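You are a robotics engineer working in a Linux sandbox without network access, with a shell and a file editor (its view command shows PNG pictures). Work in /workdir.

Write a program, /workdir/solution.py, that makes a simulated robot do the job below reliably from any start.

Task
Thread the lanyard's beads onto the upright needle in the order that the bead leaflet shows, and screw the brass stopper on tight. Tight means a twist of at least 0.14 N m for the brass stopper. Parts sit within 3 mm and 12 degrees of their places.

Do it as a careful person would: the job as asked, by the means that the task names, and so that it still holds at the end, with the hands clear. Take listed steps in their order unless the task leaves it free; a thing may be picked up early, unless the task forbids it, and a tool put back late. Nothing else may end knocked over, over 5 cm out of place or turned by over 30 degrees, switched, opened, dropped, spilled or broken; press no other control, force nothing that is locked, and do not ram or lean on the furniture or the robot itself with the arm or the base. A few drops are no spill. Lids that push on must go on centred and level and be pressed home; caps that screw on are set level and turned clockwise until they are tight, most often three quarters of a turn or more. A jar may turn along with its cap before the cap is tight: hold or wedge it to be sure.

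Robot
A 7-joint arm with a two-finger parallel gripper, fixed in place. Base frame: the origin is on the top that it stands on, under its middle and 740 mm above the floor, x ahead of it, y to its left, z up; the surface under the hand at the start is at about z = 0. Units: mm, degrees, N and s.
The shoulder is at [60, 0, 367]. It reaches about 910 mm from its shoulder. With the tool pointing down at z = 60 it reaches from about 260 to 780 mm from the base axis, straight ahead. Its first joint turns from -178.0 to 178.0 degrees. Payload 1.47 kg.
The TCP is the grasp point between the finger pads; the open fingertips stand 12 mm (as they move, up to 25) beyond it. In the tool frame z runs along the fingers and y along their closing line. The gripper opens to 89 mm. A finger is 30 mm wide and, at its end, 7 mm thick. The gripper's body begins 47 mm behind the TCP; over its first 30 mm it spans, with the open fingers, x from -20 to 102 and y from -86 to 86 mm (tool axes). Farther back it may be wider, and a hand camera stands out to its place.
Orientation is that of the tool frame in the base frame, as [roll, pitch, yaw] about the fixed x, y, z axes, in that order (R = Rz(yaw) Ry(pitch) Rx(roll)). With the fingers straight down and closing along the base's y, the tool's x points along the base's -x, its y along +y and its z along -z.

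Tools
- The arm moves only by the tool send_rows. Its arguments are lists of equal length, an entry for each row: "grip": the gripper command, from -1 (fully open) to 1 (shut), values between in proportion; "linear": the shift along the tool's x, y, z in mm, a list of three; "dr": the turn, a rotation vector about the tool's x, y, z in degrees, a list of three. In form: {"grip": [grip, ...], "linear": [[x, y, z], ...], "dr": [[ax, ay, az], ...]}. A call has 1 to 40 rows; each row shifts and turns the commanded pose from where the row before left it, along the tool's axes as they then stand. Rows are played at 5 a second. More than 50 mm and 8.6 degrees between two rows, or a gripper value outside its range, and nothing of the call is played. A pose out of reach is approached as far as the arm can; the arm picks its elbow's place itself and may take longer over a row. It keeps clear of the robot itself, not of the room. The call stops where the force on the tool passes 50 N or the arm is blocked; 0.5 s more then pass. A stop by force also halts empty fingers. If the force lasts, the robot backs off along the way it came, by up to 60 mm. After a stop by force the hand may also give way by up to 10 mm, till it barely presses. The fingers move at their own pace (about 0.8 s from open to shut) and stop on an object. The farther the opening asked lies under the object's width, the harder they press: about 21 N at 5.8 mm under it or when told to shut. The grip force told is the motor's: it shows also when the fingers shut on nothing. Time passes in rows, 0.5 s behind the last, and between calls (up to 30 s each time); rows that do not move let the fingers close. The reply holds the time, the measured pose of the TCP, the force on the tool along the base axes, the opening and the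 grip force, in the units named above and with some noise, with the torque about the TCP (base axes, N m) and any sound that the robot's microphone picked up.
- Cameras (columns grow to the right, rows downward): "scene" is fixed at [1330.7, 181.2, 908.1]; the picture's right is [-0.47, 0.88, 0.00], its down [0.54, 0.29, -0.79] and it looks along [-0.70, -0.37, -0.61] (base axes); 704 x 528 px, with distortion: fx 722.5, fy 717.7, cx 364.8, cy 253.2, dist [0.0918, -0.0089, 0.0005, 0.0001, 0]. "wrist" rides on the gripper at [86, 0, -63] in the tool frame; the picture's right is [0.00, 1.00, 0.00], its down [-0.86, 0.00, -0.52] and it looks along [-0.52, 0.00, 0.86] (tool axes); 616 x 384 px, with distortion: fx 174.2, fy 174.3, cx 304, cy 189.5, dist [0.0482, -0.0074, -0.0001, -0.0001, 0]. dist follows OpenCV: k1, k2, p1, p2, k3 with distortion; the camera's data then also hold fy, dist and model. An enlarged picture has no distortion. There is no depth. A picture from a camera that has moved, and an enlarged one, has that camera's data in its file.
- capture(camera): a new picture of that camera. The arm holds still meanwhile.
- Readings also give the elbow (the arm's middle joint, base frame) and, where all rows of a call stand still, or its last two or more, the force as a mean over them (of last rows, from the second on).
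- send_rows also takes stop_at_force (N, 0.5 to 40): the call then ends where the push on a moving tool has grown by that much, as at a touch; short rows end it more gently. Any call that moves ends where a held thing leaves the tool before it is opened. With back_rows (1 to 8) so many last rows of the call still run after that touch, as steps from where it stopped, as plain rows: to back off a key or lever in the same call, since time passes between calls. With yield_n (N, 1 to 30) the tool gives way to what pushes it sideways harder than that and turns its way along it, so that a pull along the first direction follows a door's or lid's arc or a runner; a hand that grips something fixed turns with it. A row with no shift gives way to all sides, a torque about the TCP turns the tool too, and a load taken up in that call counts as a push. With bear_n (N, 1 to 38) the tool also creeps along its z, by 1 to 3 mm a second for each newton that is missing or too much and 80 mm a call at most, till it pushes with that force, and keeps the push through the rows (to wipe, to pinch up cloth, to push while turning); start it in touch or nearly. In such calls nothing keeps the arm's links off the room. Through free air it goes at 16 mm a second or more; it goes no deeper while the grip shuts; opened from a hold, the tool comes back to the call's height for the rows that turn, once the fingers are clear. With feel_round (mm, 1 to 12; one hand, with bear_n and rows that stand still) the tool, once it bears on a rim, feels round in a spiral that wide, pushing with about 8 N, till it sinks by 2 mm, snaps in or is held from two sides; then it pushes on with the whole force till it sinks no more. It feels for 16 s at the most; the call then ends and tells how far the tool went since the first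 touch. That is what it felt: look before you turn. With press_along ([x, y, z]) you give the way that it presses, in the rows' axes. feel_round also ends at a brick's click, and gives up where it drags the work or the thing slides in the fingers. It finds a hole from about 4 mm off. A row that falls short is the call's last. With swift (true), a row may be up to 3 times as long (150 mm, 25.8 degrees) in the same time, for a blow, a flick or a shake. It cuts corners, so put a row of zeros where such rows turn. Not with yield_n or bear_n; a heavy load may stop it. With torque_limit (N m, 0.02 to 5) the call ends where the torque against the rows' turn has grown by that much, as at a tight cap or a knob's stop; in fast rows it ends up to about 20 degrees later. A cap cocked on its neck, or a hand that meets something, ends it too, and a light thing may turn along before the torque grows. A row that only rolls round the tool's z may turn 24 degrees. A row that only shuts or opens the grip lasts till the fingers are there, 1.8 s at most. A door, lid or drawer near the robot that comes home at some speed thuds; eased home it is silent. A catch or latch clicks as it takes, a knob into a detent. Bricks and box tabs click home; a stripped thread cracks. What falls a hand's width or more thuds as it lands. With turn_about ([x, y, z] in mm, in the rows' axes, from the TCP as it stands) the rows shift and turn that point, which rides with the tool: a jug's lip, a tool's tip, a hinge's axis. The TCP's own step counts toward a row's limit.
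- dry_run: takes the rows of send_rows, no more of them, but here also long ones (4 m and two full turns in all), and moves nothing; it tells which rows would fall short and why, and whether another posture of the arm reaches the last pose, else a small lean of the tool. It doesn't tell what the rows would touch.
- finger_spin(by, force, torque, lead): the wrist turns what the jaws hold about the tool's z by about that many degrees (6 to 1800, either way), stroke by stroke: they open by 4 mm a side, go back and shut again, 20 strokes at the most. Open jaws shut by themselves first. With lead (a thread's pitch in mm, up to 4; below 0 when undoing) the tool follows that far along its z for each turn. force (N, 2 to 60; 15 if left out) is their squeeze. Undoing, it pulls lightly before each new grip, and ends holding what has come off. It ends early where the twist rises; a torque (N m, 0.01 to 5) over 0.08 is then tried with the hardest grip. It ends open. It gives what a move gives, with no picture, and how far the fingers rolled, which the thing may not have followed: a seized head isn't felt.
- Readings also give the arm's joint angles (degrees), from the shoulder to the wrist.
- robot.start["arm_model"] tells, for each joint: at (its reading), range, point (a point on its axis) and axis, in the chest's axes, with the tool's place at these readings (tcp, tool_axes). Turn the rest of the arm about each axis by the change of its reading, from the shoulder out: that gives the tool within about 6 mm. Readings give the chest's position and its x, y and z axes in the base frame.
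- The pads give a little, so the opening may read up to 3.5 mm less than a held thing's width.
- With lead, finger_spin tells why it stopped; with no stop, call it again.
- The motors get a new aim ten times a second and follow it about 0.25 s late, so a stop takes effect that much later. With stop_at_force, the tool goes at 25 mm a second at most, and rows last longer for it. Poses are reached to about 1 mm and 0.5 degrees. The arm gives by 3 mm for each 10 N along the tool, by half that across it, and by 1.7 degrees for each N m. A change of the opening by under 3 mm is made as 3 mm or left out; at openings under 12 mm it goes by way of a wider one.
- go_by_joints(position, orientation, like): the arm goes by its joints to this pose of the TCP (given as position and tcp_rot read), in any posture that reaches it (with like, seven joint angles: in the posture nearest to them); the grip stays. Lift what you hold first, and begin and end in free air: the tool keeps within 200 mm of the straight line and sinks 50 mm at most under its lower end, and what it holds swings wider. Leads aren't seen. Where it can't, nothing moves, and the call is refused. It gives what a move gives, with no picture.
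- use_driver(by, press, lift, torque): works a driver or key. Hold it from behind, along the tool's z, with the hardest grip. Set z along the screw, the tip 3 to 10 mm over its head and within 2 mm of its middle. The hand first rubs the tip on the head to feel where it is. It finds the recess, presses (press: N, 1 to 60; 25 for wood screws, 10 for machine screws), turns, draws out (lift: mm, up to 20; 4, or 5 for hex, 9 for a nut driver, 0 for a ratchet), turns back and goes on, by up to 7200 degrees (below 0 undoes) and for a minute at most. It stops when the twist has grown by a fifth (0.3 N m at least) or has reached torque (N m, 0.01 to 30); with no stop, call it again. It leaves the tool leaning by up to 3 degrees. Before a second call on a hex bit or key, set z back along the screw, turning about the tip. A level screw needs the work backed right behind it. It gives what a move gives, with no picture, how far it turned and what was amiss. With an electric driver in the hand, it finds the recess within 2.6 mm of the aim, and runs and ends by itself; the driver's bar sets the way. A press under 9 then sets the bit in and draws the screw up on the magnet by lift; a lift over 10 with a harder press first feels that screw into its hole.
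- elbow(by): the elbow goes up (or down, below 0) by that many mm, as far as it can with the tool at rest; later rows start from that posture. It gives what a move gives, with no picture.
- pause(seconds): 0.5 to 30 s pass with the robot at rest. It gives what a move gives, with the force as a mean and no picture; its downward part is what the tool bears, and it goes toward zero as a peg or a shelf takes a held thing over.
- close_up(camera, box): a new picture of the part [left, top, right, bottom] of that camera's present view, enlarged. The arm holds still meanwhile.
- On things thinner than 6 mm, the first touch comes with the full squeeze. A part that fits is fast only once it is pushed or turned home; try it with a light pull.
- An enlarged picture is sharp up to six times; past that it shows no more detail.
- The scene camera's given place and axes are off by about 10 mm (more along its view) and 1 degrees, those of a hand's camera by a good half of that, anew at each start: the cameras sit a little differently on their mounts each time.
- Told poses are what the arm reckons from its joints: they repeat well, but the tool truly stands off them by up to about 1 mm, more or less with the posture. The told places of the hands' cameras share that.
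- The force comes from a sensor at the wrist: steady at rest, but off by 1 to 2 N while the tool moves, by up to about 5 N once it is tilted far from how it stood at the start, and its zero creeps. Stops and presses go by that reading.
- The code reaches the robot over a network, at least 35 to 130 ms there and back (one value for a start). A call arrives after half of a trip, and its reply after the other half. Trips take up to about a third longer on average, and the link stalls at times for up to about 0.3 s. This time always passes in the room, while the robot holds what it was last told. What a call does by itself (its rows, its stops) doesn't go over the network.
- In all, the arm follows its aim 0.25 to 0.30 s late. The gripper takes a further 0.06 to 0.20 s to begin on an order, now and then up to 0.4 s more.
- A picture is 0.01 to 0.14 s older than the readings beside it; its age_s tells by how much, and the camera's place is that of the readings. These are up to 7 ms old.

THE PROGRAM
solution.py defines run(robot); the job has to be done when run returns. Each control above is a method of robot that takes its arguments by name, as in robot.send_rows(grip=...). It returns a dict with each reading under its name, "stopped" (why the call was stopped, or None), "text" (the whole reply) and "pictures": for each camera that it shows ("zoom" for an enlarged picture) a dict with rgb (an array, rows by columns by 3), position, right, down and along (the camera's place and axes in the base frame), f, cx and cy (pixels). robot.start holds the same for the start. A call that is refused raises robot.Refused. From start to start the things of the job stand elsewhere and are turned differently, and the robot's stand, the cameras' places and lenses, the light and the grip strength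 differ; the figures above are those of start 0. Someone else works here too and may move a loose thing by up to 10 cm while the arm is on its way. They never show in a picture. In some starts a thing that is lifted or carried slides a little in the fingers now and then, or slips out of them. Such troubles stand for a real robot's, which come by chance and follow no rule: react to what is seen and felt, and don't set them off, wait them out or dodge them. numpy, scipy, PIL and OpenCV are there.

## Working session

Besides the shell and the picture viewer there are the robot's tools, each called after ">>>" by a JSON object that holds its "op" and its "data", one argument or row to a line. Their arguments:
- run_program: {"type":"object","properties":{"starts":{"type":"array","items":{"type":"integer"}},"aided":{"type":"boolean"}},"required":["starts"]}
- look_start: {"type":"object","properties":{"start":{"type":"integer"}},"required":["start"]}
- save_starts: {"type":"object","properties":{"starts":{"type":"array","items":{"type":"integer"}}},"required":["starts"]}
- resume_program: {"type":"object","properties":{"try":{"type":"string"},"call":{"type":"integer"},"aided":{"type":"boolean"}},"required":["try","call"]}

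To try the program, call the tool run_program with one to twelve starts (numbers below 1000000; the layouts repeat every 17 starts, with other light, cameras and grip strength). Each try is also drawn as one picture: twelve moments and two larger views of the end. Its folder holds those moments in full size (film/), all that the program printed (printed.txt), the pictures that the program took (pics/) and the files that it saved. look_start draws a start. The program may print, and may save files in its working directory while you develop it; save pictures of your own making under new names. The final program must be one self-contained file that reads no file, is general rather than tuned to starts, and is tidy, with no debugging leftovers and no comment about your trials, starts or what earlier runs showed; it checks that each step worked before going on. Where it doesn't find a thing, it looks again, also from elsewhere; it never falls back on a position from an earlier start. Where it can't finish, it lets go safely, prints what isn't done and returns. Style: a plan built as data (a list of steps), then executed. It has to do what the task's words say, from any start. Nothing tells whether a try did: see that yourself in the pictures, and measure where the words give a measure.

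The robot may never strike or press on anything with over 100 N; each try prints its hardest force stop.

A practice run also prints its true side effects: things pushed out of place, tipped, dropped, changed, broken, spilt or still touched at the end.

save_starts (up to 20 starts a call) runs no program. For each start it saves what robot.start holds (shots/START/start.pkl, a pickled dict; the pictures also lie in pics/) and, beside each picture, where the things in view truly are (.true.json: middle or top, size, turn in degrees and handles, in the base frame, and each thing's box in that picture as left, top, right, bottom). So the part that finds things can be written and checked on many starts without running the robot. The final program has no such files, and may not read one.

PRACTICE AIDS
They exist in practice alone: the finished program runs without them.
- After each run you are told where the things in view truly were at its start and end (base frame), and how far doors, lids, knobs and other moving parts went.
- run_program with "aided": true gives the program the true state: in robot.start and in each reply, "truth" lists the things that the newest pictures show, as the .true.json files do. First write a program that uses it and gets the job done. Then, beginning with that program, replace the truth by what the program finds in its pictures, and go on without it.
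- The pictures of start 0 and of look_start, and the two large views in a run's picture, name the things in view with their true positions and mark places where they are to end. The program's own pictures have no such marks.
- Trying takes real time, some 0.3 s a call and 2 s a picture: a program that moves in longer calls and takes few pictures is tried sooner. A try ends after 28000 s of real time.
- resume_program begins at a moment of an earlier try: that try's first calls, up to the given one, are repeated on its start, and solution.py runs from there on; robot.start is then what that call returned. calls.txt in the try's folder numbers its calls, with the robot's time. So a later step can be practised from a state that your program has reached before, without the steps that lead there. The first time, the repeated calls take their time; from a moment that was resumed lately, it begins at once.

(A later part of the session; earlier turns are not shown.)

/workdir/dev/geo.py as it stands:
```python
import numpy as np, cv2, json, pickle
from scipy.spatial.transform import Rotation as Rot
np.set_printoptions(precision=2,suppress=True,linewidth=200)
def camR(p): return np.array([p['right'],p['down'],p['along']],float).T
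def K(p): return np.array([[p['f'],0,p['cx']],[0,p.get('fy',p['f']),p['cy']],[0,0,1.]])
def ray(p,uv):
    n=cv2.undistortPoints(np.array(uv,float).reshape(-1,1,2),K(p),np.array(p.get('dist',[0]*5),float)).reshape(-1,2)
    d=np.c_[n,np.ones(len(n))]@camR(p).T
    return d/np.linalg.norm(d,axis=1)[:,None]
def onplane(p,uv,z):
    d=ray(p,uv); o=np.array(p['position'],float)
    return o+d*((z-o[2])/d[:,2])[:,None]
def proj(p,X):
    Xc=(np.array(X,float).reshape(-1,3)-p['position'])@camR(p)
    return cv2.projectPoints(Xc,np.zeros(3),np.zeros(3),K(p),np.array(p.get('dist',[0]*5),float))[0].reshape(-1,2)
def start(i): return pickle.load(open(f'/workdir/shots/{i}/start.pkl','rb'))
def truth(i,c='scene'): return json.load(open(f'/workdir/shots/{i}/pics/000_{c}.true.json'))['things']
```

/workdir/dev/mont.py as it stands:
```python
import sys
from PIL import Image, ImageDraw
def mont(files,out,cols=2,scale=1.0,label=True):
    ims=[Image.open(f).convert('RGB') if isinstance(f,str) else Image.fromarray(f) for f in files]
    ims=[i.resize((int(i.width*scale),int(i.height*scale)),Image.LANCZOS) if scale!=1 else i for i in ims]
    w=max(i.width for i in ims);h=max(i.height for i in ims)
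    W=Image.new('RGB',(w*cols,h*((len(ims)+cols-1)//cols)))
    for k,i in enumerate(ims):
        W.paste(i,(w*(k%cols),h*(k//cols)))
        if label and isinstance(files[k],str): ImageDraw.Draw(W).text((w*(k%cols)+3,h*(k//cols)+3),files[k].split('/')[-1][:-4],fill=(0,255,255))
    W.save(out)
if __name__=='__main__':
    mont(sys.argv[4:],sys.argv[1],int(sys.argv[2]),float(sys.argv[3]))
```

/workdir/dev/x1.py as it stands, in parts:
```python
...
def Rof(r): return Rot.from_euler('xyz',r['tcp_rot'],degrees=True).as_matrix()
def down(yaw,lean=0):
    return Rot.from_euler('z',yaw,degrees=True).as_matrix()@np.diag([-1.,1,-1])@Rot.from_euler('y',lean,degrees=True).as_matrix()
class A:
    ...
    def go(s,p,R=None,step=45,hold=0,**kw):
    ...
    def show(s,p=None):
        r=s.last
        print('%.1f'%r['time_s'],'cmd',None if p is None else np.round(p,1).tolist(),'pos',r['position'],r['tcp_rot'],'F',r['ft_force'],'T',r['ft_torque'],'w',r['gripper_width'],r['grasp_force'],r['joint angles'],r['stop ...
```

>>> {"op": "run_program", "data": {
  "starts": [4]
}}

```text
start 4: the program ran to its end; ended at 0 s after 4 calls; force stops 0; side effects: none; picture: runs/003_start4/film.png
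truly, at the start (base frame, mm): disc bead middle [393.0, -736.0, 5.0], turned 94.0 degrees; round bead middle [141.0, -478.0, 9.0], turned 125.0 degrees; barrel bead middle [240.0, -515.0, 10.0], turned 100.0 degrees; hex bead middle [354.0, -496.0, 8.0], turned 92.0 degrees; round bead middle [197.0, -681.0, 9.0], turned -12.0 degrees; hex bead middle [85.0, -538.0, 8.0], turned 48.0 degrees; barrel bead middle [103.0, -603.0, 10.0], turned -39.0 degrees; round bead middle [205.0, -606.0, 9.0], turned 171.0 degrees; disc bead middle [276.0, -741.0, 5.0], turned 113.0 degrees; brass stopper middle [127.0, -365.0, 8.0], turned -42.0 degrees; braid chart middle [-342.0, -349.0, 133.0], turned 135.0 degrees; orange cord plug middle [-111.0, -384.0, 7.0], turned 135.0 degrees; blue cord plug middle [-71.0, -425.0, 7.0], turned 135.0 degrees; orange strand middle [-19.0, -299.0, 4.0]; blue strand middle [22.0, -340.0, 4.0]
truly, at the end (base frame, mm): disc bead middle [393.0, -736.0, 5.0], turned 94.0 degrees; round bead middle [141.0, -478.0, 9.0], turned 125.0 degrees; barrel bead middle [240.0, -515.0, 10.0], turned 100.0 degrees; hex bead middle [354.0, -496.0, 8.0], turned 92.0 degrees; round bead middle [197.0, -681.0, 9.0], turned -12.0 degrees; hex bead middle [85.0, -538.0, 8.0], turned 48.0 degrees; barrel bead middle [103.0, -603.0, 10.0], turned -39.0 degrees; round bead middle [205.0, -606.0, 9.0], turned 171.0 degrees; disc bead middle [276.0, -741.0, 5.0], turned 113.0 degrees; brass stopper middle [127.0, -365.0, 8.0], turned -42.0 degrees; braid chart middle [-342.0, -349.0, 133.0], turned 135.0 degrees; orange cord plug middle [-111.0, -384.0, 7.0], turned 135.0 degrees; blue cord plug middle [-71.0, -425.0, 7.0], turned 135.0 degrees; orange strand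 middle [-19.0, -299.0, 4.0]; blue strand middle [22.0, -340.0, 4.0]
```

```bash
cd /workdir; P=runs/003_start4/pics; python3 dev/mont.py view/a.png 2 1 $P/00[1-4]_zoom.png
```

```text
(no output)
```

View /workdir/view/a.png

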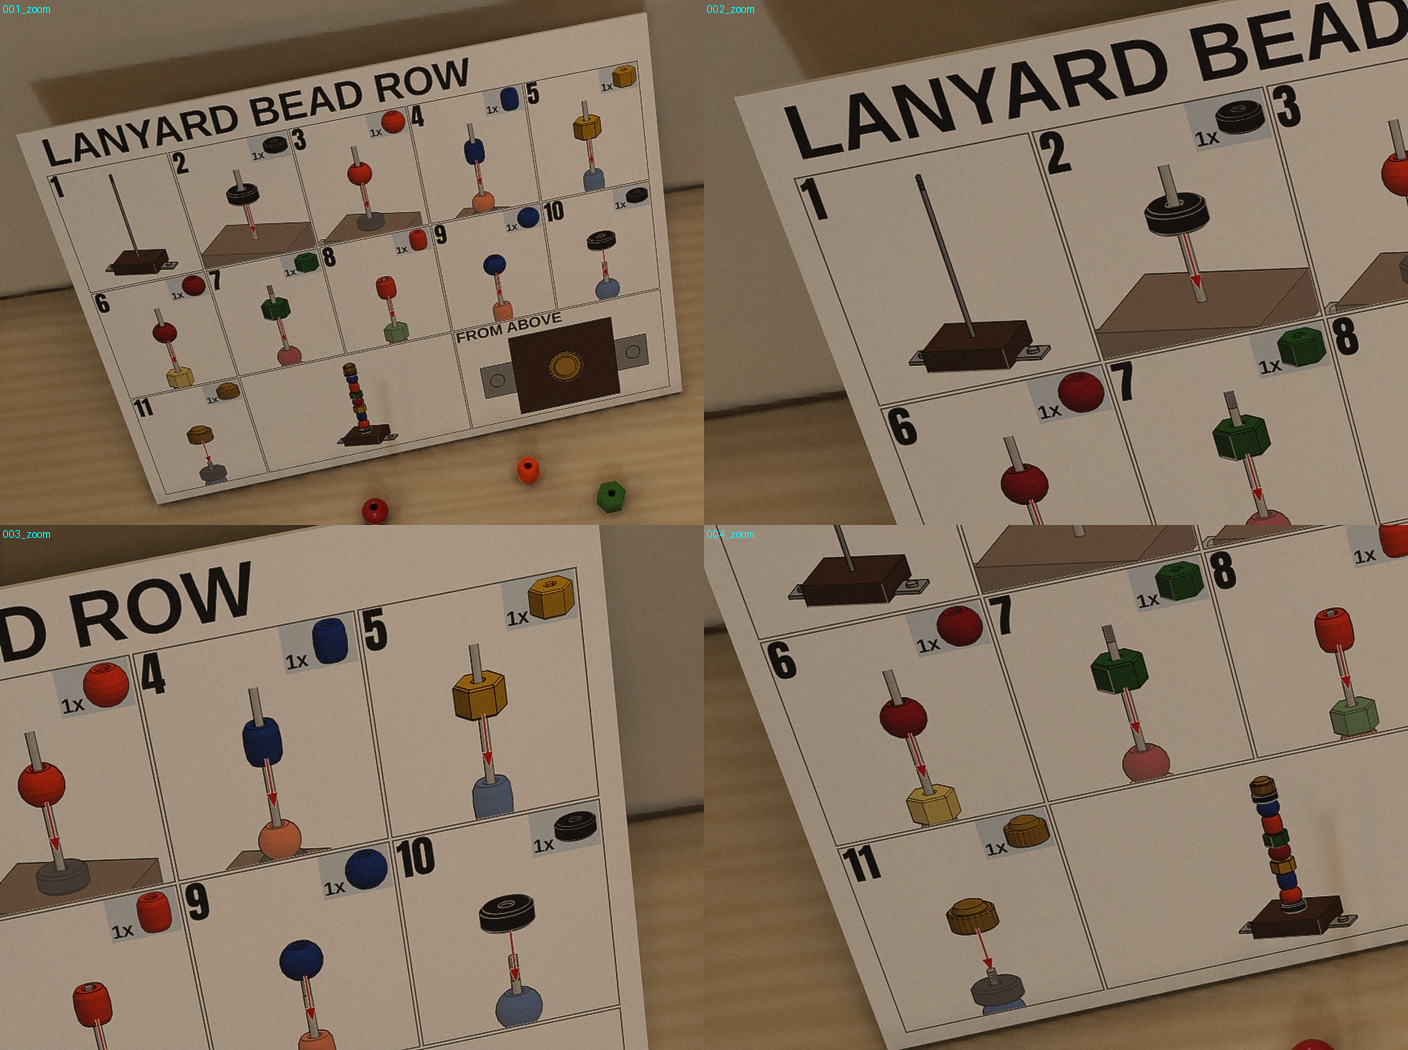

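```bash
cd /workdir; cat > dev/kin.py <<'EOF'
import numpy as np
from scipy.spatial.transform import Rotation as Rot
class Kin:
    def __init__(s,start):
        m=start['arm_model']; C=np.array(start['chest axes']).T; c=np.array(start['chest position'])
        s.at=np.array(m['at']); s.rng=np.array(m['range']); s.pt=np.array(m['point'])@C.T+c
        s.ax=np.array(m['axis'])@C.T; s.ax/=np.linalg.norm(s.ax,axis=1)[:,None]
        s.tcp=C@m['tcp']+c; s.R=C@np.array(m['tool_axes']).T
    def fk(s,q):
        R=np.eye(3);t=np.zeros(3);P=[];Ax=[]
        for i in range(7):
            p=R@s.pt[i]+t;a=R@s.ax[i];P.append(p);Ax.append(a)
            Q=Rot.from_rotvec(a*np.radians(q[i]-s.at[i])).as_matrix()
            R=Q@R;t=Q@(t-p)+p
        return R@s.tcp+t,R@s.R,np.array(P),np.array(Ax)
EOF
cd dev; python3 -c "
from geo import *; from kin import *
for i in (0,4):
  k=Kin(start(i))
  for q in ([0]*7,[0,0,0,90,0,90,0],[0,0,0,180,0,0,0]):
    p,R,P,A=k.fk(q); print(q,p,R[:,2],R[:,0]); print(P.tolist() and np.round(P).tolist()); print(np.round(A,2).tolist())
"
```

```text
[0, 0, 0, 0, 0, 0, 0] [ -40.99   -0.06 1249.39] [ 0. -0.  1.] [-1. -0.  0.]
[[60.0, 0.0, 367.0], [60.0, 0.0, 367.0], [60.0, 0.0, 660.0], [113.0, 0.0, 660.0], [35.0, -0.0, 1003.0], [35.0, -0.0, 1003.0], [-41.0, -0.0, 1100.0]]
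[[0.0, 0.0, 1.0], [-0.0, 1.0, 0.0], [0.0, 0.0, 1.0], [-0.0, 1.0, -0.0], [0.0, -0.0, 1.0], [-0.0, 1.0, 0.0], [0.0, -0.0, 1.0]]
[0, 0, 0, 90, 0, 90, 0] [531.19  -0.03 490.73] [-0. -0. -1.] [ 1.  0. -0.]
[[60.0, 0.0, 367.0], [60.0, 0.0, 367.0], [60.0, 0.0, 660.0], [113.0, 0.0, 660.0], [455.0, 0.0, 738.0], [455.0, 0.0, 738.0], [531.0, 0.0, 641.0]]
[[0.0, 0.0, 1.0], [-0.0, 1.0, 0.0], [0.0, 0.0, 1.0], [-0.0, 1.0, -0.0], [1.0, -0.0, -0.0], [0.0, 1.0, -0.0], [-0.0, -0.0, -1.0]]
[0, 0, 0, 180, 0, 0, 0] [266.09  -0.07  70.73] [-0. -0. -1.] [ 1.  0. -0.]
[[60.0, 0.0, 367.0], [60.0, 0.0, 367.0], [60.0, 0.0, 660.0], [113.0, 0.0, 660.0], [190.0, -0.0, 318.0], [190.0, -0.0, 318.0], [266.0, -0.0, 221.0]]
[[0.0, 0.0, 1.0], [-0.0, 1.0, 0.0], [0.0, 0.0, 1.0], [-0.0, 1.0, -0.0], [-0.0, -0.0, -1.0], [-0.0, 1.0, -0.0], [-0.0, -0.0, -1.0]]
[0, 0, 0, 0, 0, 0, 0] [ -40.94   -0.07 1249.23] [ 0. -0.  1.] [-1. -0.  0.]
[[60.0, 0.0, 367.0], [60.0, 0.0, 367.0], [60.0, 0.0, 660.0], [112.0, 0.0, 660.0], [35.0, -0.0, 1002.0], [35.0, -0.0, 1002.0], [-41.0, -0.0, 1099.0]]
[[0.0, 0.0, 1.0], [-0.0, 1.0, 0.0], [0.0, 0.0, 1.0], [-0.0, 1.0, 0.0], [0.0, -0.0, 1.0], [-0.0, 1.0, 0.0], [0.0, -0.0, 1.0]]
[0, 0, 0, 90, 0, 90, 0] [530.89   0.19 490.61] [-0.  0. -1.] [ 1.  0. -0.]
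[[60.0, 0.0, 367.0], [60.0, 0.0, 367.0], [60.0, 0.0, 660.0], [112.0, 0.0, 660.0], [455.0, 0.0, 737.0], [455.0, 0.0, 737.0], [531.0, 0.0, 640.0]]
[[0.0, 0.0, 1.0], [-0.0, 1.0, 0.0], [0.0, 0.0, 1.0], [-0.0, 1.0, 0.0], [1.0, 0.0, -0.0], [-0.0, 1.0, -0.0], [-0.0, 0.0, -1.0]]
[0, 0, 0, 180, 0, 0, 0] [265.79   0.11  70.68] [-0.  0. -1.] [ 1.  0. -0.]
[[60.0, 0.0, 367.0], [60.0, 0.0, 367.0], [60.0, 0.0, 660.0], [112.0, 0.0, 660.0], [190.0, 0.0, 317.0], [190.0, 0.0, 317.0], [266.0, 0.0, 220.0]]
[[0.0, 0.0, 1.0], [-0.0, 1.0, 0.0], [0.0, 0.0, 1.0], [-0.0, 1.0, 0.0], [-0.0, -0.0, -1.0], [-0.0, 1.0, 0.0], [-0.0, 0.0, -1.0]]
```

```bash
cd /workdir; cat >> dev/x1.py <<'EOF'
def ik(p,R):
    p=np.array(p,float); z=R[:,2]
    az=np.arctan2(p[1],p[0]-60); rad=np.array([np.cos(az),np.sin(az),0])
    pitch=np.arctan2(z@rad,z[2])%(2*np.pi)
    def rot(a,v): return np.array([v[0]*np.cos(a)+v[1]*np.sin(a),-v[0]*np.sin(a)+v[1]*np.cos(a)])
    w=np.array([np.hypot(p[0]-60,p[1]),p[2]-367])-rot(pitch,[-76,247])
    a,b=np.hypot(52.5,293),np.hypot(77.5,342.5); d=np.linalg.norm(w)
    bend=np.arccos(np.clip((d*d-a*a-b*b)/(2*a*b),-1,1))
    q2=np.arctan2(w[0],w[1])-np.arctan2(b*np.sin(bend),a+b*np.cos(bend))-np.arctan2(52.5,293)
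    q4=bend+np.arctan2(52.5,293)+np.arctan2(77.5,342.5)
    R0=Rot.from_euler('z',az).as_matrix()@Rot.from_euler('y',pitch).as_matrix()@np.diag([-1.,-1,1])
    M=R0.T@R; q7=np.arctan2(M[1,0],M[0,0])
    return np.degrees([az,q2,0,q4,0,pitch-q2-q4,q7])
def jgo(a,p,R):
    a.last=a.r.go_by_joints(position=list(map(float,p)),orientation=Rot.from_matrix(R).as_euler('xyz',degrees=True).tolist(),like=ik(p,R).tolist())
    a.p=np.array(p,float);a.R=R;a.show(p);print('  like',np.round(ik(p,R),1))
def G(w): return float(np.clip(1-2*w/88.8,-1,1))
def zoom(a,X,half=50):
    """close-up round tool-frame or base point"""
    r=a.last; R=Rof(r); c=np.array(r['position'])+R@[86,0,-63]
    d=R.T@(np.array(X)-c); x=d[1]; y=d@[-.856,0,-.517]; z=d@[-.517,0,.856]
    u=304+174.2*x/z; v=189.5+174.2*y/z
    return a.r.close_up(camera='wrist',box=[int(u-half*1.6),int(v-half),int(u+half*1.6),int(v+half)])
EOF
cat > solution.py <<'EOF'
import sys; sys.path.insert(0,'/workdir/dev')
from x1 import *
def run(robot):
    a=A(robot)
    jgo(a,[470,-150,300],down(180))
    for w in (40,20,10):
        a.g=G(w); a.go([470,-150,35],hold=5)
        a.go([470,-150,10],step=2,stop_at_force=3); print(a.last['text'][:400]); a.go(a.p,hold=3)
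        a.go([470,-150,60])
    N=np.array([507,-333,172.])
    for yaw,off in ((150,(0,0,50)),(150,(30,50,50)),(150,(-30,-50,50)),(60,(0,0,50)),(240,(0,0,50)),(150,(0,0,100)),(150,(-75,43,50))):
        a.go([a.p[0],a.p[1],max(a.p[2],222)])
        a.go(N+off,down(yaw),hold=2)
        zoom(a,N,32); zoom(a,N-[0,0,160],100)
EOF
```

```text
(no output)
```

>>> {"op": "run_program", "data": {
  "starts": [0]
}}

```text
start 0: the program crashed; ended at 50 s after 41 calls; force stops 0; side effects: none; picture: runs/004_start0/film.png
truly, at the start (base frame, mm): disc bead middle [644.0, -385.0, 5.0], turned 147.0 degrees; round bead middle [423.0, -307.0, 9.0], turned -36.0 degrees; barrel bead middle [567.0, -204.0, 10.0], turned 36.0 degrees; hex bead middle [394.0, -427.0, 8.0], turned 11.0 degrees; round bead middle [469.0, -384.0, 9.0], turned 34.0 degrees; hex bead middle [550.0, -397.0, 8.0], turned -41.0 degrees; barrel bead middle [601.0, -275.0, 10.0], turned 102.0 degrees; round bead middle [300.0, -257.0, 9.0], turned 50.0 degrees; disc bead middle [390.0, -379.0, 5.0], turned 57.0 degrees; brass stopper middle [631.0, -139.0, 8.0], turned -57.0 degrees
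truly, at the end (base frame, mm): disc bead middle [644.0, -385.0, 5.0], turned 147.0 degrees; round bead middle [423.0, -307.0, 9.0], turned -36.0 degrees; barrel bead middle [567.0, -204.0, 10.0], turned 36.0 degrees; hex bead middle [394.0, -427.0, 8.0], turned 11.0 degrees; round bead middle [469.0, -384.0, 9.0], turned 34.0 degrees; hex bead middle [550.0, -397.0, 8.0], turned -41.0 degrees; barrel bead middle [601.0, -275.0, 10.0], turned 102.0 degrees; round bead middle [300.0, -257.0, 9.0], turned 50.0 degrees; disc bead middle [390.0, -379.0, 5.0], turned 57.0 degrees; brass stopper middle [631.0, -139.0, 8.0], turned -57.0 degrees; bead leaflet middle [513.0, -591.0, 133.0], turned -180.0 degrees; blue strand middle [155.0, -325.0, 4.0]; blue cord plug middle [150.0, -199.0, 7.0], turned -180.0 degrees; blue cord plug middle [150.0, -451.0, 7.0], turned 180.0 degrees; orange strand middle [98.0, -325.0, 4.0]; orange cord plug middle [93.0, -199.0, 7.0], turned -180.0 degrees
[-23.6, 22.7, -8.0, 105.2, 3.9, 52.6, -3.3]  
32.4 cmd [477.0, -383.0, 222.0] pos [476.4, -382.6, 222.3] [-179.9, 0.3, -30.1] F [-0.1, 0.1, 0.3] T [-0.02, -0.01, 0.0] w 9.5 0.1 [-32.9, 25.0, -11.1, 102.0, 5.7, 53.9, -16.3]  
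33.4 cmd [477.0, -383.0, 222.0] pos [476.5, -382.4, 222.3] [-179.9, 0.3, -30.1] F [-0.1, 0.0, 0.1] T [0.0, -0.01, 0.0] w 9.5 0.0 [-32.9, 24.9, -11.1, 102.0, 5.7, 53.9, -16.3]  
36.8 cmd [507.0, -333.0, 222.0] pos [506.4, -332.8, 222.3] [179.9, -0.1, -120.0] F [-0.1, 0.0, 0.1] T [0.01, -0.02, 0.0] w 9.5 0.1 [-14.8, 25.0, -24.8, 104.4, 12.6, 53.5, 74.9]  
37.7 cmd [507.0, -333.0, 222.0] pos [506.5, -332.8, 222.4] [179.9, -0.1, -119.9] F [0.0, 0.0, 0.1] T [0.0, -0.01, 0.0] w 9.5 0.0 [-14.8, 25.0, -24.8, 104.3, 12.6, 53.5, 74.8]  
43.3 cmd [507.0, -333.0, 222.0] pos [506.2, -332.8, 222.2] [179.9, 0.1, 60.0] F [0.0, 0.1, 0.0] T [-0.02, 0.0, 0.01] w 9.5 0.1 [-39.5, 22.8, 3.1, 104.9, -1.7, 52.3, -95.5]  
44.3 cmd [507.0, -333.0, 222.0] pos [506.3, -332.8, 222.3] [179.9, 0.1, 59.9] F [0.0, 0.2, -0.1] T [-0.03, -0.01, 0.01] w 9.5 0.0 [-39.5, 22.8, 3.1, 104.9, -1.7, 52.3, -95.5]  
47.7 cmd [507.0, -333.0, 272.0] pos [506.6, -333.0, 272.6] [179.9, 0.0, -29.9] F [-0.1, 0.1, -0.2] T [-0.02, -0.03, 0.0] w 9.5 0.1 [-27.7, 19.6, -10.2, 101.1, 3.8, 59.6, -9.4]  
48.7 cmd [507.0, -333.0, 272.0] pos [506.5, -333.0, 272.4] [179.9, 0.0, -29.9] F [-0.2, 0.0, -0.2] T [0.0, -0.03, 0.0] w 9.5 0.0 [-27.7, 19.6, -10.2, 101.1, 3.8, 59.6, -9.4]  
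50.3 cmd [432.0, -290.0, 222.0] pos [431.2, -289.2, 222.9] [179.9, 0.0, -29.8] F [-0.3, -0.1, -0.1] T [0.03, -0.04, 0.0] w 9.5 0.0 [-27.0, 8.2, -11.1, 125.5, 2.0, 46.5, -9.5]  
Traceback (most recent call last):
  File "solution.py", line 14, in run
    zoom(a,N,32); zoom(a,N-[0,0,160],100)
                  ~~~~^^^^^^^^^^^^^^^^^^^
  File "/workdir/dev/x1.py", line 44, in zoom
    return a.r.close_up(camera='wrist',box=[int(u-half*1.6),int(v-half),int(u+half*1.6),int(v+half)])
           ~~~~~~~~~~~~^^^^^^^^^^^^^^^^^^^^^^^^^^^^^^^^^^^^^^^^^^^^^^^^^^^^^^^^^^^^^^^^^^^^^^^^^^^^^^
Refused: -17 is not a number from 0 to 384
```

```bash
cd /workdir; head -52 runs/004_start0/printed.txt | cut -c1-220 | grep -v -e ^joint -e ^elbow -e ^chest -e ^tcp_rot -e ^grasp_f -e ^time -e ^ft_t; ls runs/004_start0/pics | grep png | tr '\n' ' '
```

```text
3.3 cmd [470, -150, 300] pos [470.3, -150.4, 299.6] [-180.0, 0.0, 0.0] F [-0.1, 0.0, 0.0] T [0.0, -0.02, 0.01] w 88.7 0.0 [-18.0, -4.4, -2.1, 126.6, -0.2, 57.9, -20.0]  
  like [-20.1  -4.5   0.  126.6   0.   57.9 -20.1]
6.1 cmd [470.0, -150.0, 35.0] pos [470.1, -149.9, 34.6] [-179.9, -0.1, 0.0] F [0.1, 0.0, -0.1] T [0.0, 0.02, 0.01] w 39.6 0.0 [-20.1, 30.9, 0.0, 133.9, 0.3, 15.2, -20.4]  
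8.2 cmd [470.0, -150.0, 10.0] pos [470.6, -150.4, 24.7] [180.0, -0.1, 0.0] F [-0.1, 0.1, 0.9] T [0.01, 0.02, 0.0] w 39.6 0.0 [-20.0, 32.7, 0.0, 133.2, 0.3, 13.9, -20.4] stopped in row 8: the force on the tool changed by 
position: [470.6, -150.4, 24.7]
ft_force: [-0.1, 0.1, 0.9]
gripper_width: 39.6
9.8 cmd [470.6, -150.4, 24.7] pos [470.6, -150.4, 24.7] [180.0, -0.1, 0.0] F [-0.1, 0.1, 0.6] T [-0.01, -0.03, 0.0] w 39.6 0.0 [-20.1, 32.7, 0.0, 133.2, 0.3, 13.9, -20.4]  
10.6 cmd [470.0, -150.0, 60.0] pos [469.1, -149.2, 59.5] [180.0, -0.1, 0.0] F [0.2, -0.1, 0.1] T [0.0, 0.02, 0.01] w 39.6 0.1 [-20.0, 26.3, 0.0, 135.2, 0.3, 18.4, -20.3]  
12.4 cmd [470.0, -150.0, 35.0] pos [469.1, -149.7, 35.3] [180.0, -0.1, 0.0] F [-0.3, -0.1, 0.1] T [0.01, -0.05, 0.01] w 19.6 0.0 [-20.1, 30.7, 0.0, 134.2, 0.3, 15.0, -20.4]  
14.4 cmd [470.0, -150.0, 10.0] pos [469.9, -149.7, 25.8] [180.0, -0.1, 0.0] F [-0.1, 0.0, 0.6] T [0.01, 0.0, 0.0] w 19.6 0.1 [-20.1, 32.5, 0.0, 133.5, 0.3, 13.9, -20.4] stopped in row 7: the force on the tool changed by 
position: [469.9, -149.7, 25.8]
ft_force: [-0.1, 0.0, 0.6]
gripper_width: 19.6
15.8 cmd [469.9, -149.7, 25.8] pos [469.8, -149.7, 25.8] [180.0, -0.1, 0.0] F [0.1, -0.2, 0.6] T [0.02, -0.01, 0.01] w 19.6 0.1 [-20.1, 32.5, 0.0, 133.5, 0.3, 13.9, -20.4]  
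16.6 cmd [470.0, -150.0, 60.0] pos [469.3, -149.6, 59.8] [180.0, -0.2, 0.0] F [-0.1, 0.2, -0.2] T [-0.02, -0.01, 0.01] w 19.6 0.1 [-20.0, 26.3, 0.0, 135.2, 0.2, 18.4, -20.3]  
18.4 cmd [470.0, -150.0, 35.0] pos [469.7, -149.8, 34.8] [180.0, -0.2, 0.0] F [-0.1, -0.2, -0.1] T [0.02, -0.02, 0.0] w 9.5 0.1 [-20.1, 30.8, 0.0, 134.0, 0.3, 15.0, -20.4]  
20.4 cmd [470.0, -150.0, 10.0] pos [470.4, -149.9, 25.6] [180.0, -0.2, 0.0] F [-0.1, -0.1, 0.6] T [0.01, -0.01, 0.01] w 9.5 0.0 [-20.1, 32.6, 0.0, 133.4, 0.3, 13.9, -20.4] stopped in row 7: the force on the tool changed 
position: [470.4, -149.9, 25.6]
ft_force: [-0.1, -0.1, 0.6]
gripper_width: 9.5
21.8 cmd [470.4, -149.9, 25.6] pos [470.2, -149.8, 25.6] [180.0, -0.2, 0.0] F [-0.1, 0.0, 0.4] T [-0.01, -0.03, 0.01] w 9.5 0.0 [-20.1, 32.5, 0.0, 133.4, 0.3, 13.9, -20.4]  
22.6 cmd [470.0, -150.0, 60.0] pos [468.8, -149.7, 60.0] [180.0, -0.2, 0.0] F [-0.2, 0.0, -0.3] T [0.0, -0.03, 0.0] w 9.5 0.0 [-20.1, 26.2, 0.0, 135.3, 0.2, 18.3, -20.4]  
24.7 cmd [470.0, -150.0, 222.0] pos [469.7, -150.4, 222.2] [180.0, -0.2, 0.0] F [0.0, -0.1, 0.1] T [0.02, 0.0, 0.01] w 9.5 0.0 [-19.7, 2.2, -0.4, 133.1, 0.1, 44.5, -20.2]  
27.5 cmd [507.0, -333.0, 222.0] pos [507.0, -332.4, 222.4] [179.9, -0.1, -30.1] F [-0.2, -0.2, 0.1] T [0.03, -0.03, 0.0] w 9.5 0.0 [-28.2, 23.1, -9.5, 104.8, 4.6, 52.3, -9.6]  
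000_scene.png 000_wrist.png 020_zoom.png 021_zoom.png 025_zoom.png 026_zoom.png 029_zoom.png 030_zoom.png 034_zoom.png 035_zoom.png 039_zoom.png 040_zoom.png 043_zoom.png 044_zoom.png 048_zoom.png 
```

```bash
cd /workdir; P=runs/004_start0/pics; python3 dev/mont.py view/a.png 3 0.9 $P/0{20,25,29,34,39,48,21,30,44}_zoom.png
```

```text
(no output)
```

View /workdir/view/a.png

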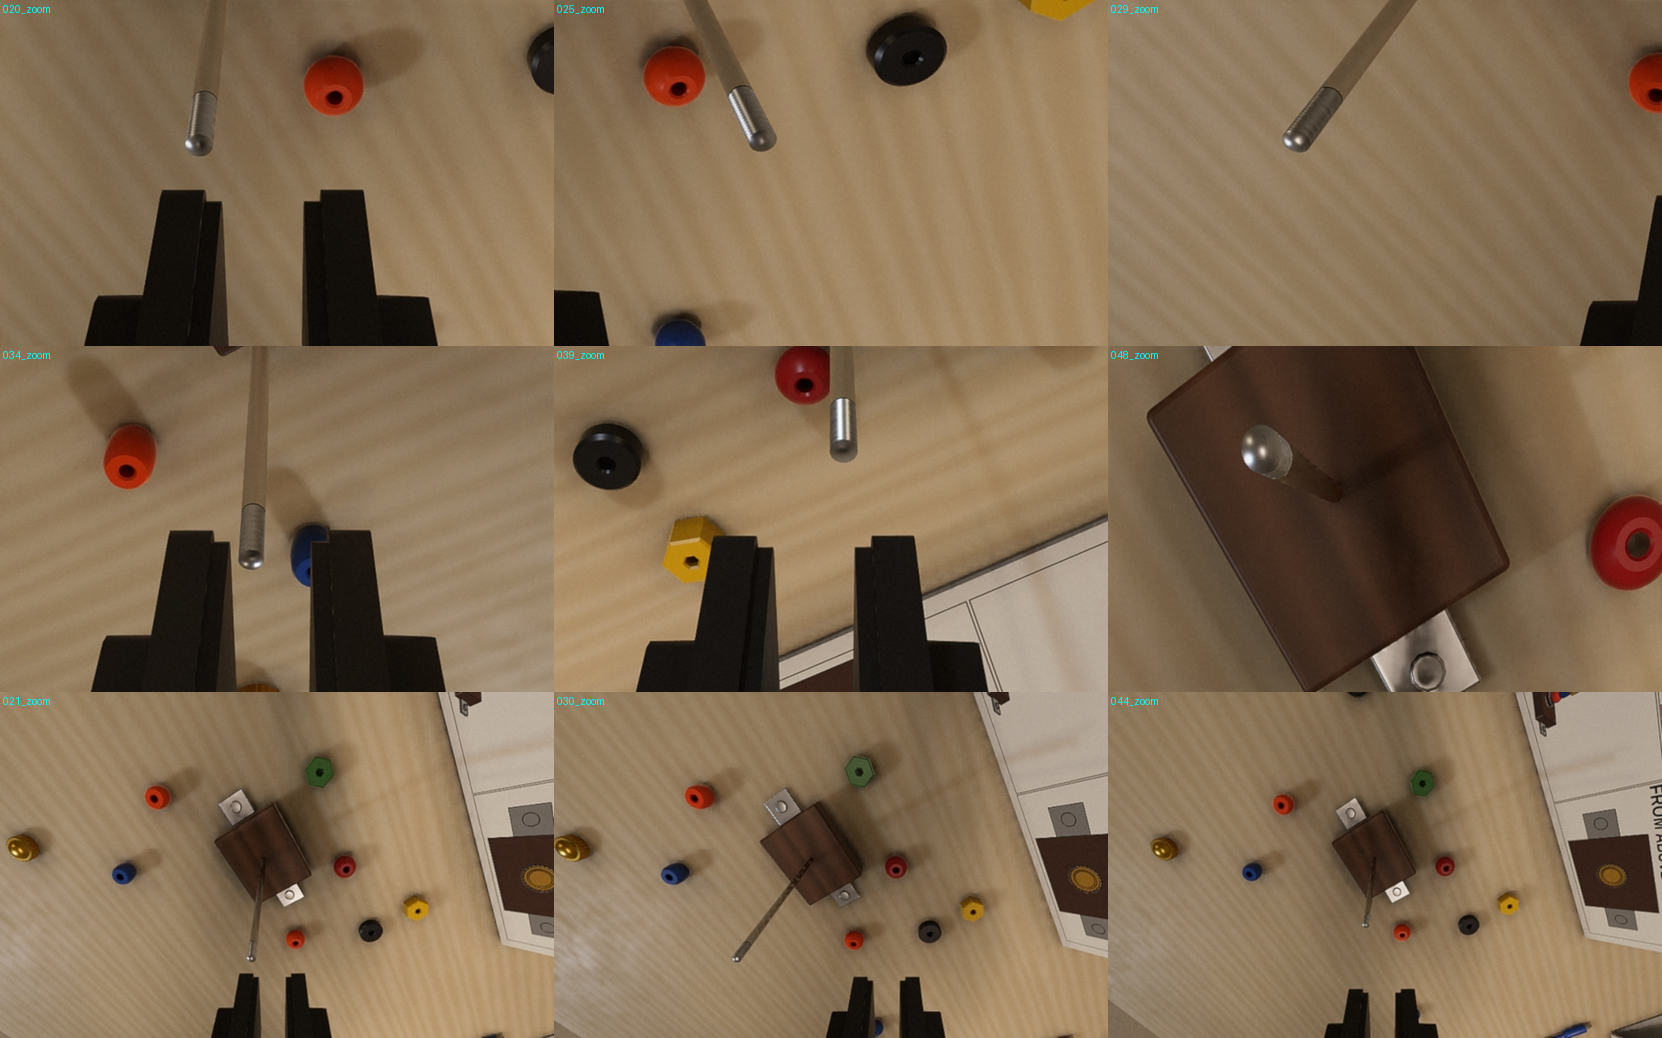

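```bash
cd /workdir/dev; cat >> geo.py <<'EOF'
from PIL import Image
def load(path):
    p={k:(np.array(v) if isinstance(v,list) else v) for k,v in json.load(open(path[:-4]+'.json')).items()}
    p['rgb']=np.array(Image.open(path).convert('RGB')); return p
def fix(p,x):
    """x: camera-frame shift(3) and rotvec deg(3)"""
    R=camR(p); q=dict(p); q['position']=p['position']+R@x[:3]
    R2=R@Rot.from_rotvec(x[3:6],degrees=True).as_matrix(); q['right'],q['down'],q['along']=R2.T; return q
EOF
cat > t1.py <<'EOF'
from geo import *
from scipy.optimize import least_squares
P='../runs/004_start0/pics/%03d_zoom.png'
tips={20:(199,143),25:(208,138),29:(189,139),34:(251,211),39:(289,103),48:(159,104)}
T=truth(0); top=[np.array([*t['centre'][:2],t['size'][2]]) for t in T]
holes={20:[(1,334,97)],25:[(1,125,89),(8,357,58)],34:[(6,127,125)],39:[(4,251,39),(8,51,118),(3,137,215)],21:[(6,155,106),(5,319,80),(4,344,177),(1,295,249),(3,417,219),(2,121,184)],
 30:[(6,140,106),(5,305,80),(4,342,177),(1,300,249),(3,420,219),(2,116,184)],44:[(6,173,113),(5,314,91),(4,338,176),(1,294,242),(3,402,213),(2,141,182)],48:[(4,530,198)]}
pics={k:load(P%k) for k in set(tips)|set(holes)}
def res(x):
    r=[]
    for k,uv in tips.items(): r+=list(proj(fix(pics[k],x),x[6:9])[0]-np.array(uv)/.9)
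    for k,l in holes.items():
        for i,u,v in l: r+=list(proj(fix(pics[k],x),top[i]+[*x[9+2*i:11+2*i],0])[0]-np.array([u,v])/.9)
    return np.r_[r,x[9:]*2]
s=least_squares(res,np.r_[np.zeros(6),507,-333,172,np.zeros(20)],loss='soft_l1');print(s.x,s.fun)
p=fix(pics[20],s.x); print('dia',28/.9*np.linalg.norm(s.x[6:9]-p['position'])/p['f'])
EOF
python3 t1.py
```

```text
[   2.23    3.03   -0.4     0.1    -0.19   -0.14  515.02 -325.92  172.27   -0.     -0.      0.16   -0.63   -0.14   -0.72   -0.31   -1.54    0.24   -0.29    0.47   -0.58   -0.28   -0.46   -0.
   -0.     -0.61   -1.02    0.      0.  ] [ 2.47  0.26  0.15  0.26  0.12  0.23 -0.75  0.07 -0.2  -1.49 -0.32 -0.14  0.61  0.2  -1.17 -0.86 -0.01  0.29 -0.35  0.15  0.25 -2.88  0.43 -2.44  0.66 -2.   -0.58  0.49  0.45  0.72  2.58  0.52  0.82
  2.39  1.55  0.15 -0.66  0.39 -0.08  0.16 -0.73  0.21 -0.57  1.15 -1.14  3.45 -0.85  1.22 -1.19  0.79 -0.48  0.2  -0.31  0.64 -0.33  0.41 -0.12  1.32 -0.47  1.49 -0.08 -0.25  0.55  0.12 -0.   -0.
  0.32 -1.26 -0.28 -1.45 -0.63 -3.08  0.49 -0.58  0.95 -1.15 -0.55 -0.91 -0.   -0.   -1.21 -2.04  0.    0.  ]
dia 4.176472680515821
```

```bash
cd /workdir; cat >> dev/x1.py <<'EOF'
def settle(a,p,tol=0.25,n=3):
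    p=np.array(p,float)
    for i in range(n):
        e=p-a.last['position']
        if np.abs(e[:2]).max()<tol: break
        a.go(a.p+e,hold=1)
def tcp(a): return np.array(a.last['position'])
EOF
cat > solution.py <<'EOF'
import sys; sys.path.insert(0,'/workdir/dev')
from x1 import *
def run(robot):
    a=A(robot)
    B=[[644,-385,5],[423,-307,9],[567,-204,10],[394,-427,8],[469,-384,9],[550,-397,8],[601,-275,10],[300,-257,9],[390,-379,5],[631,-139,8]]
    Y=[150,80,200,131,52,139,200,150,90,180]
    H=[10,18,20,15,18,15,20,18,10,16]
    N=np.array([515,-326,174.3])
    jgo(a,[470,-150,300],down(180))
    top=20
    for i,(b,y,h) in enumerate(zip(B,Y,H)):
        print('=== bead',i)
        a.g=G(38); a.go([b[0],b[1],235],down(y)); a.go([b[0],b[1],70],hold=1)
        zoom(a,b,32)
        a.go([b[0],b[1],27.5],step=8,stop_at_force=6)
        a.g=1; a.go(a.p,hold=3)
        a.go([b[0],b[1],235],step=30)
        a.go([N[0],N[1],222],down(150),hold=1); settle(a,[N[0],N[1],222])
        zoom(a,tcp(a)-[0,0,25],32)
        if i==9: break
        z=max(135,top+28.5)
        r=a.go([a.p[0],a.p[1],z],step=3,stop_at_force=4)
        zoom(a,tcp(a)-[0,0,25],32)
        a.g=G(34); r=a.go(a.p,hold=3); print([l for l in r['text'].split('\n') if 'sound' in l or 'heard' in l], set(r)-set(robot.start))
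        a.go([a.p[0],a.p[1],235])
        top+=h
    r=a.go([a.p[0],a.p[1],185],step=2,stop_at_force=4)
    zoom(a,tcp(a)-[0,0,25],32)
    robot.close_up(camera='scene',box=[262,235,382,345])
    for k in range(3):
        a.last=r=robot.finger_spin(by=1080,force=20,torque=0.2,lead=0.7); print(r['text'])
        zoom(a,tcp(a)-[0,0,25],32)
        break
    a.p=tcp(a); a.R=Rof(a.last); a.g=G(40); a.go(a.p,hold=2); a.go(a.p+[0,0,80])
    robot.close_up(camera='scene',box=[262,235,382,345])
EOF
```

```text
(no output)
```

>>> {"op": "run_program", "data": {
  "starts": [0]
}}

```text
start 0: the program ran to its end; ended at 276 s after 147 calls; force stops 0; side effects: none; picture: runs/005_start0/film.png
truly, at the start (base frame, mm): disc bead middle [644.0, -385.0, 5.0], turned 147.0 degrees; round bead middle [423.0, -307.0, 9.0], turned -36.0 degrees; barrel bead middle [567.0, -204.0, 10.0], turned 36.0 degrees; hex bead middle [394.0, -427.0, 8.0], turned 11.0 degrees; round bead middle [469.0, -384.0, 9.0], turned 34.0 degrees; hex bead middle [550.0, -397.0, 8.0], turned -41.0 degrees; barrel bead middle [601.0, -275.0, 10.0], turned 102.0 degrees; round bead middle [300.0, -257.0, 9.0], turned 50.0 degrees; disc bead middle [390.0, -379.0, 5.0], turned 57.0 degrees; brass stopper middle [631.0, -139.0, 8.0], turned -57.0 degrees
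truly, at the end (base frame, mm): disc bead middle [643.0, -384.0, 5.0], turned 138.0 degrees; round bead middle [514.0, -325.0, 29.0], turned 32.0 degrees; barrel bead middle [514.0, -325.0, 47.0], turned -13.0 degrees; hex bead middle [515.0, -325.0, 65.0], turned 27.0 degrees; round bead middle [516.0, -325.0, 81.0], turned 143.0 degrees; hex bead middle [514.0, -324.0, 97.0], turned -37.0 degrees; barrel bead middle [515.0, -326.0, 115.0], turned 47.0 degrees; round bead middle [515.0, -325.0, 134.0], turned 58.0 degrees; disc bead middle [515.0, -325.0, 147.0], turned 114.0 degrees; brass stopper middle [515.0, -325.0, 172.0], turned -92.0 degrees; bead leaflet middle [513.0, -591.0, 133.0], turned -180.0 degrees; blue strand middle [155.0, -325.0, 4.0]
, -30.2] F [-0.3, -0.1, -0.2] T [0.03, -0.05, -0.01] w 33.7 0.1 [-21.2, 23.3, -16.3, 102.8, 7.7, 55.1, -10.5]  
=== bead 9
197.6 cmd [631.0, -139.0, 235.0] pos [630.3, -139.1, 235.2] [-180.0, 0.0, -0.1] F [-0.8, -0.5, 0.0] T [0.08, -0.08, -0.02] w 37.6 0.0 [-9.0, 27.4, -5.7, 95.6, 3.1, 57.1, -15.6]  
199.2 cmd [631.0, -139.0, 70.0] pos [631.0, -139.0, 70.7] [-180.0, 0.0, -0.1] F [-0.2, -0.1, 0.2] T [0.02, -0.03, -0.01] w 37.6 0.1 [-10.0, 44.1, -4.2, 98.3, 4.8, 37.8, -16.6]  
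201.6 cmd [631.0, -139.0, 27.5] pos [630.9, -138.9, 28.2] [-180.0, 0.0, -0.1] F [-0.2, 0.0, 0.3] T [0.01, -0.02, -0.01] w 37.6 0.0 [-10.3, 49.7, -3.7, 96.6, 5.1, 33.8, -16.8]  
203.4 cmd [631.0, -139.0, 27.5] pos [631.0, -138.9, 28.4] [-180.0, 0.0, -0.1] F [-0.2, 0.0, 0.5] T [0.03, -0.04, -0.01] w 21.6 21.1 [-10.3, 49.7, -3.7, 96.6, 5.1, 33.8, -16.8]  
205.4 cmd [631.0, -139.0, 235.0] pos [630.8, -138.9, 234.4] [-180.0, 0.1, -0.1] F [-0.2, 0.1, -0.7] T [0.0, -0.03, -0.01] w 21.6 20.3 [-9.3, 27.7, -5.2, 95.3, 2.9, 57.3, -15.4]  
207.2 cmd [515.0, -326.0, 222.0] pos [514.8, -326.6, 222.0] [-179.8, -0.2, -29.9] F [-0.2, 0.1, -0.3] T [0.0, -0.03, -0.01] w 21.6 21.1 [-22.2, 24.1, -15.3, 104.1, 8.0, 52.7, -11.2]  
208.2 cmd [515.2, -325.4, 222.0] pos [515.0, -326.2, 222.0] [-179.8, -0.2, -29.8] F [-0.2, 0.1, -0.2] T [0.0, -0.03, -0.01] w 21.6 20.4 [-22.2, 24.0, -15.2, 104.1, 8.0, 52.7, -11.2]  
212.2 cmd [515.2, -325.4, 185.0] pos [514.5, -325.6, 194.9] [-179.8, -0.2, -29.8] F [-0.2, -0.3, 0.8] T [0.04, -0.04, -0.01] w 21.2 20.5 [-22.5, 26.3, -14.7, 105.6, 8.9, 49.1, -11.8] stopped in row 17: the force on the tool changed by as much as was asked; the commanded pose now lies on the row's line, as far along as the tool got 
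time_s: 273.4
position: [515.6, -325.8, 190.7]
tcp_rot: [-179.9, 0.0, 149.4]
ft_force: [-0.2, 0.2, 0.2]
mean force: [-0.21, 0.09, -0.22]
ft_torque: [-0.01, -0.02, 0.0]
gripper_width: 33.1
grasp_force: 0.2
joint angles: [3.1, 34.8, -44.9, 104.1, 29.9, 53.6, 155.6]
elbow: [259.9, -26.0, 586.1]
chest position: [-0.0, 0.0, 367.0]
chest axes: [[1.0, 0.0, 0.0], [0.0, 1.0, 0.0], [0.0, 0.0, 1.0]]
fingers rolled: 1080.0
strokes: 7
274.9 cmd [515.6, -325.8, 190.7] pos [515.5, -325.8, 190.7] [-179.9, 0.0, 149.4] F [-0.2, 0.1, 0.2] T [0.0, -0.03, 0.0] w 40.0 0.1 [3.1, 34.8, -44.9, 104.1, 29.9, 53.6, 155.6]  
275.9 cmd [515.6, -325.8, 270.7] pos [514.8, -325.4, 270.7] [-179.9, 0.1, 149.4] F [-0.3, 0.4, 0.1] T [-0.02, -0.06, 0.0] w 40.0 0.2 [6.1, 28.1, -49.6, 100.0, 23.7, 62.8, 159.4]
```

```bash
cd /workdir; cat runs/005_start0/printed.txt | sed -e 's/ T \[[^]]*\]//' -e 's/ \[[^]]*,[^]]*,[^]]*,[^]]*,[^]]*\]//' | cut -c1-170 | head -42; grep -i -e sound -e thud runs/005_start0/printed.txt; P=runs/005_start0/pics; ls $P/*zoom.png | tr '\n' ' ' | sed 's/runs.005_start0.pics.//g'
```

```text
3.5 cmd [470, -150, 300] pos [470.3, -150.1, 300.2] [179.9, 0.0, -0.3] F [-0.2, -0.1, -0.1] w 88.7 0.0  
  like [-20.1  -4.5   0.  126.6   0.   57.9 -20.1]
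=== bead 0
5.5 cmd [644.0, -385.0, 235.0] pos [644.2, -385.2, 235.7] [179.8, 0.0, -30.0] F [0.0, 0.4, 0.5] w 37.6 0.1  
7.2 cmd [644.0, -385.0, 70.0] pos [644.1, -385.3, 70.1] [180.0, -0.1, -30.0] F [0.0, 0.3, 0.0] w 37.6 0.0  
9.8 cmd [644.0, -385.0, 27.5] pos [644.2, -385.2, 27.5] [180.0, -0.1, -30.0] F [-0.1, -0.1, 0.2] w 37.6 0.1  
11.5 cmd [644.0, -385.0, 27.5] pos [644.4, -385.2, 27.7] [180.0, -0.1, -30.0] F [-0.2, -0.1, 0.3] w 23.9 20.9  
13.3 cmd [644.0, -385.0, 235.0] pos [643.2, -384.6, 201.1] [180.0, 0.0, -30.1] F [-0.1, 0.1, -0.3] w 0.0 17.1 stopped in row 6: the held thing left the tool; the commande
15.0 cmd [515.0, -326.0, 222.0] pos [514.4, -325.8, 221.7] [180.0, -0.2, -30.0] F [0.1, -0.1, 0.2] w 0.0 16.9  
16.0 cmd [515.6, -326.2, 222.3] pos [515.7, -326.5, 221.5] [180.0, -0.1, -30.0] F [-0.1, -0.1, -0.2] w 0.0 17.6  
17.0 cmd [514.9, -325.7, 222.8] pos [514.4, -326.2, 222.3] [180.0, -0.1, -30.0] F [0.0, 0.1, -0.2] w 0.0 17.1  
18.0 cmd [515.5, -325.5, 222.5] pos [515.4, -325.5, 222.3] [180.0, -0.1, -30.0] F [-0.1, -0.1, -0.1] w 0.0 17.3  
20.9 cmd [515.5, -325.5, 135.0] pos [515.9, -325.6, 197.9] [180.0, 0.0, -30.0] F [0.1, 0.0, 0.7] w 0.0 17.1 stopped in row 11: the force on the tool changed by as much as
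22.9 cmd [515.9, -325.6, 197.9] pos [515.2, -326.0, 198.1] [180.0, -0.1, -30.0] F [0.1, -0.1, 0.2] w 34.0 0.1  
[] {'mean force', "joints allow a turn about the tool's z of"}
24.5 cmd [515.9, -325.6, 235.0] pos [516.0, -326.0, 234.2] [180.0, -0.1, -30.0] F [-0.1, 0.0, 0.2] w 34.0 0.2  
=== bead 1
27.7 cmd [423.0, -307.0, 235.0] pos [422.1, -307.0, 234.7] [-179.9, -0.1, -100.0] F [-0.2, -0.1, 0.2] w 38.0 0.1  
29.3 cmd [423.0, -307.0, 70.0] pos [422.6, -307.2, 69.8] [-179.8, -0.1, -100.0] F [0.1, 0.1, 0.1] w 38.0 0.1  
31.7 cmd [423.0, -307.0, 27.5] pos [422.7, -307.4, 27.6] [-179.8, -0.1, -100.0] F [0.1, 0.1, 0.1] w 38.0 0.1  
33.5 cmd [423.0, -307.0, 27.5] pos [422.7, -307.1, 27.4] [-179.8, -0.1, -100.0] F [0.2, 0.1, 0.2] w 20.9 21.0  
35.5 cmd [423.0, -307.0, 235.0] pos [422.2, -307.3, 234.3] [-179.9, -0.1, -100.0] F [0.2, 0.0, -0.2] w 20.9 21.1  
38.0 cmd [515.0, -326.0, 222.0] pos [514.5, -326.2, 222.0] [179.8, 0.1, -30.1] F [-0.1, 0.0, -0.2] w 20.9 20.8  
39.0 cmd [515.5, -325.8, 222.0] pos [515.3, -325.7, 221.9] [179.8, 0.1, -30.2] F [-0.1, 0.0, -0.2] w 20.9 20.6  
40.1 cmd [515.2, -326.1, 222.1] pos [514.3, -326.3, 222.0] [179.8, 0.1, -30.2] F [0.1, 0.1, -0.2] w 20.9 20.9  
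41.1 cmd [515.9, -325.8, 222.1] pos [515.4, -325.7, 221.8] [179.8, 0.1, -30.2] F [0.0, 0.2, -0.3] w 20.9 21.0  
47.8 cmd [515.9, -325.8, 135.0] pos [515.0, -326.2, 135.0] [179.9, 0.1, -30.2] F [-0.2, 0.1, 0.1] w 20.9 20.8  
49.4 cmd [515.9, -325.8, 135.0] pos [516.0, -325.8, 134.8] [179.9, 0.1, -30.2] F [-0.1, 0.0, 0.1] w 34.0 0.2  
[] {'mean force', "joints allow a turn about the tool's z of"}
50.6 cmd [515.9, -325.8, 235.0] pos [515.4, -325.9, 234.7] [179.8, 0.1, -30.2] F [-0.1, 0.4, -0.3] w 34.0 0.0  
=== bead 2
52.6 cmd [567.0, -204.0, 235.0] pos [566.8, -204.0, 234.9] [179.8, 0.1, 19.9] F [-0.1, 0.0, -0.1] w 38.0 0.0  
54.2 cmd [567.0, -204.0, 70.0] pos [567.0, -204.7, 69.6] [179.9, 0.1, 19.8] F [-0.2, 0.0, -0.1] w 38.0 0.1  
56.6 cmd [567.0, -204.0, 27.5] pos [567.2, -204.6, 27.5] [179.9, 0.1, 19.8] F [0.0, -0.1, 0.1] w 38.0 0.0  
58.5 cmd [567.0, -204.0, 27.5] pos [566.8, -204.4, 27.5] [179.9, 0.1, 19.8] F [-0.1, 0.1, 0.1] w 17.6 20.9  
60.5 cmd [567.0, -204.0, 235.0] pos [566.0, -204.1, 234.8] [-180.0, 0.1, 19.8] F [-0.5, 0.3, -0.3] w 17.6 21.4  
62.7 cmd [515.0, -326.0, 222.0] pos [514.7, -326.5, 221.3] [179.9, 0.0, -29.8] F [-0.1, 0.2, 0.1] w 17.6 20.7  
63.8 cmd [515.3, -325.5, 222.7] pos [515.5, -325.9, 222.2] [179.9, 0.0, -29.8] F [-0.2, 0.1, -0.1] w 17.6 21.3  
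64.8 cmd [514.8, -325.6, 222.5] pos [515.0, -325.7, 222.0] [179.9, 0.0, -29.8] F [-0.2, -0.1, -0.2] w 17.6 21.0  
65.8 cmd [514.8, -325.9, 222.5] pos [515.0, -325.6, 222.0] [179.9, 0.0, -29.8] F [-0.3, 0.2, -0.1] w 17.6 21.0  
69.3 cmd [514.8, -325.9, 135.0] pos [514.5, -326.1, 186.3] [179.9, 0.0, -29.8] F [-0.2, 0.3, 0.1] w 17.6 21.2 stopped in row 14: the force on the tool changed by as much 
71.2 cmd [514.5, -326.1, 186.3] pos [514.5, -326.1, 186.2] [179.9, 0.0, -29.8] F [0.0, 0.1, -0.2] w 34.4 0.1  
005_zoom.png 015_zoom.png 017_zoom.png 024_zoom.png 034_zoom.png 037_zoom.png 043_zoom.png 053_zoom.png 055_zoom.png 061_zoom.png 071_zoom.png 074_zoom.png 080_zoom.png 090_zoom.png 093_zoom.png 098_zoom.png 104_zoom.png 107_zoom.png 112_zoom.png 118_zoom.png 121_zoom.png 126_zoom.png 136_zoom.png 138_zoom.png 144_zoom.png 153_zoom.png 155_zoom.png 161_zoom.png 167_zoom.png 170_zoom.png 171_zoom.png 174_zoom.png 177_zoom.png 
```

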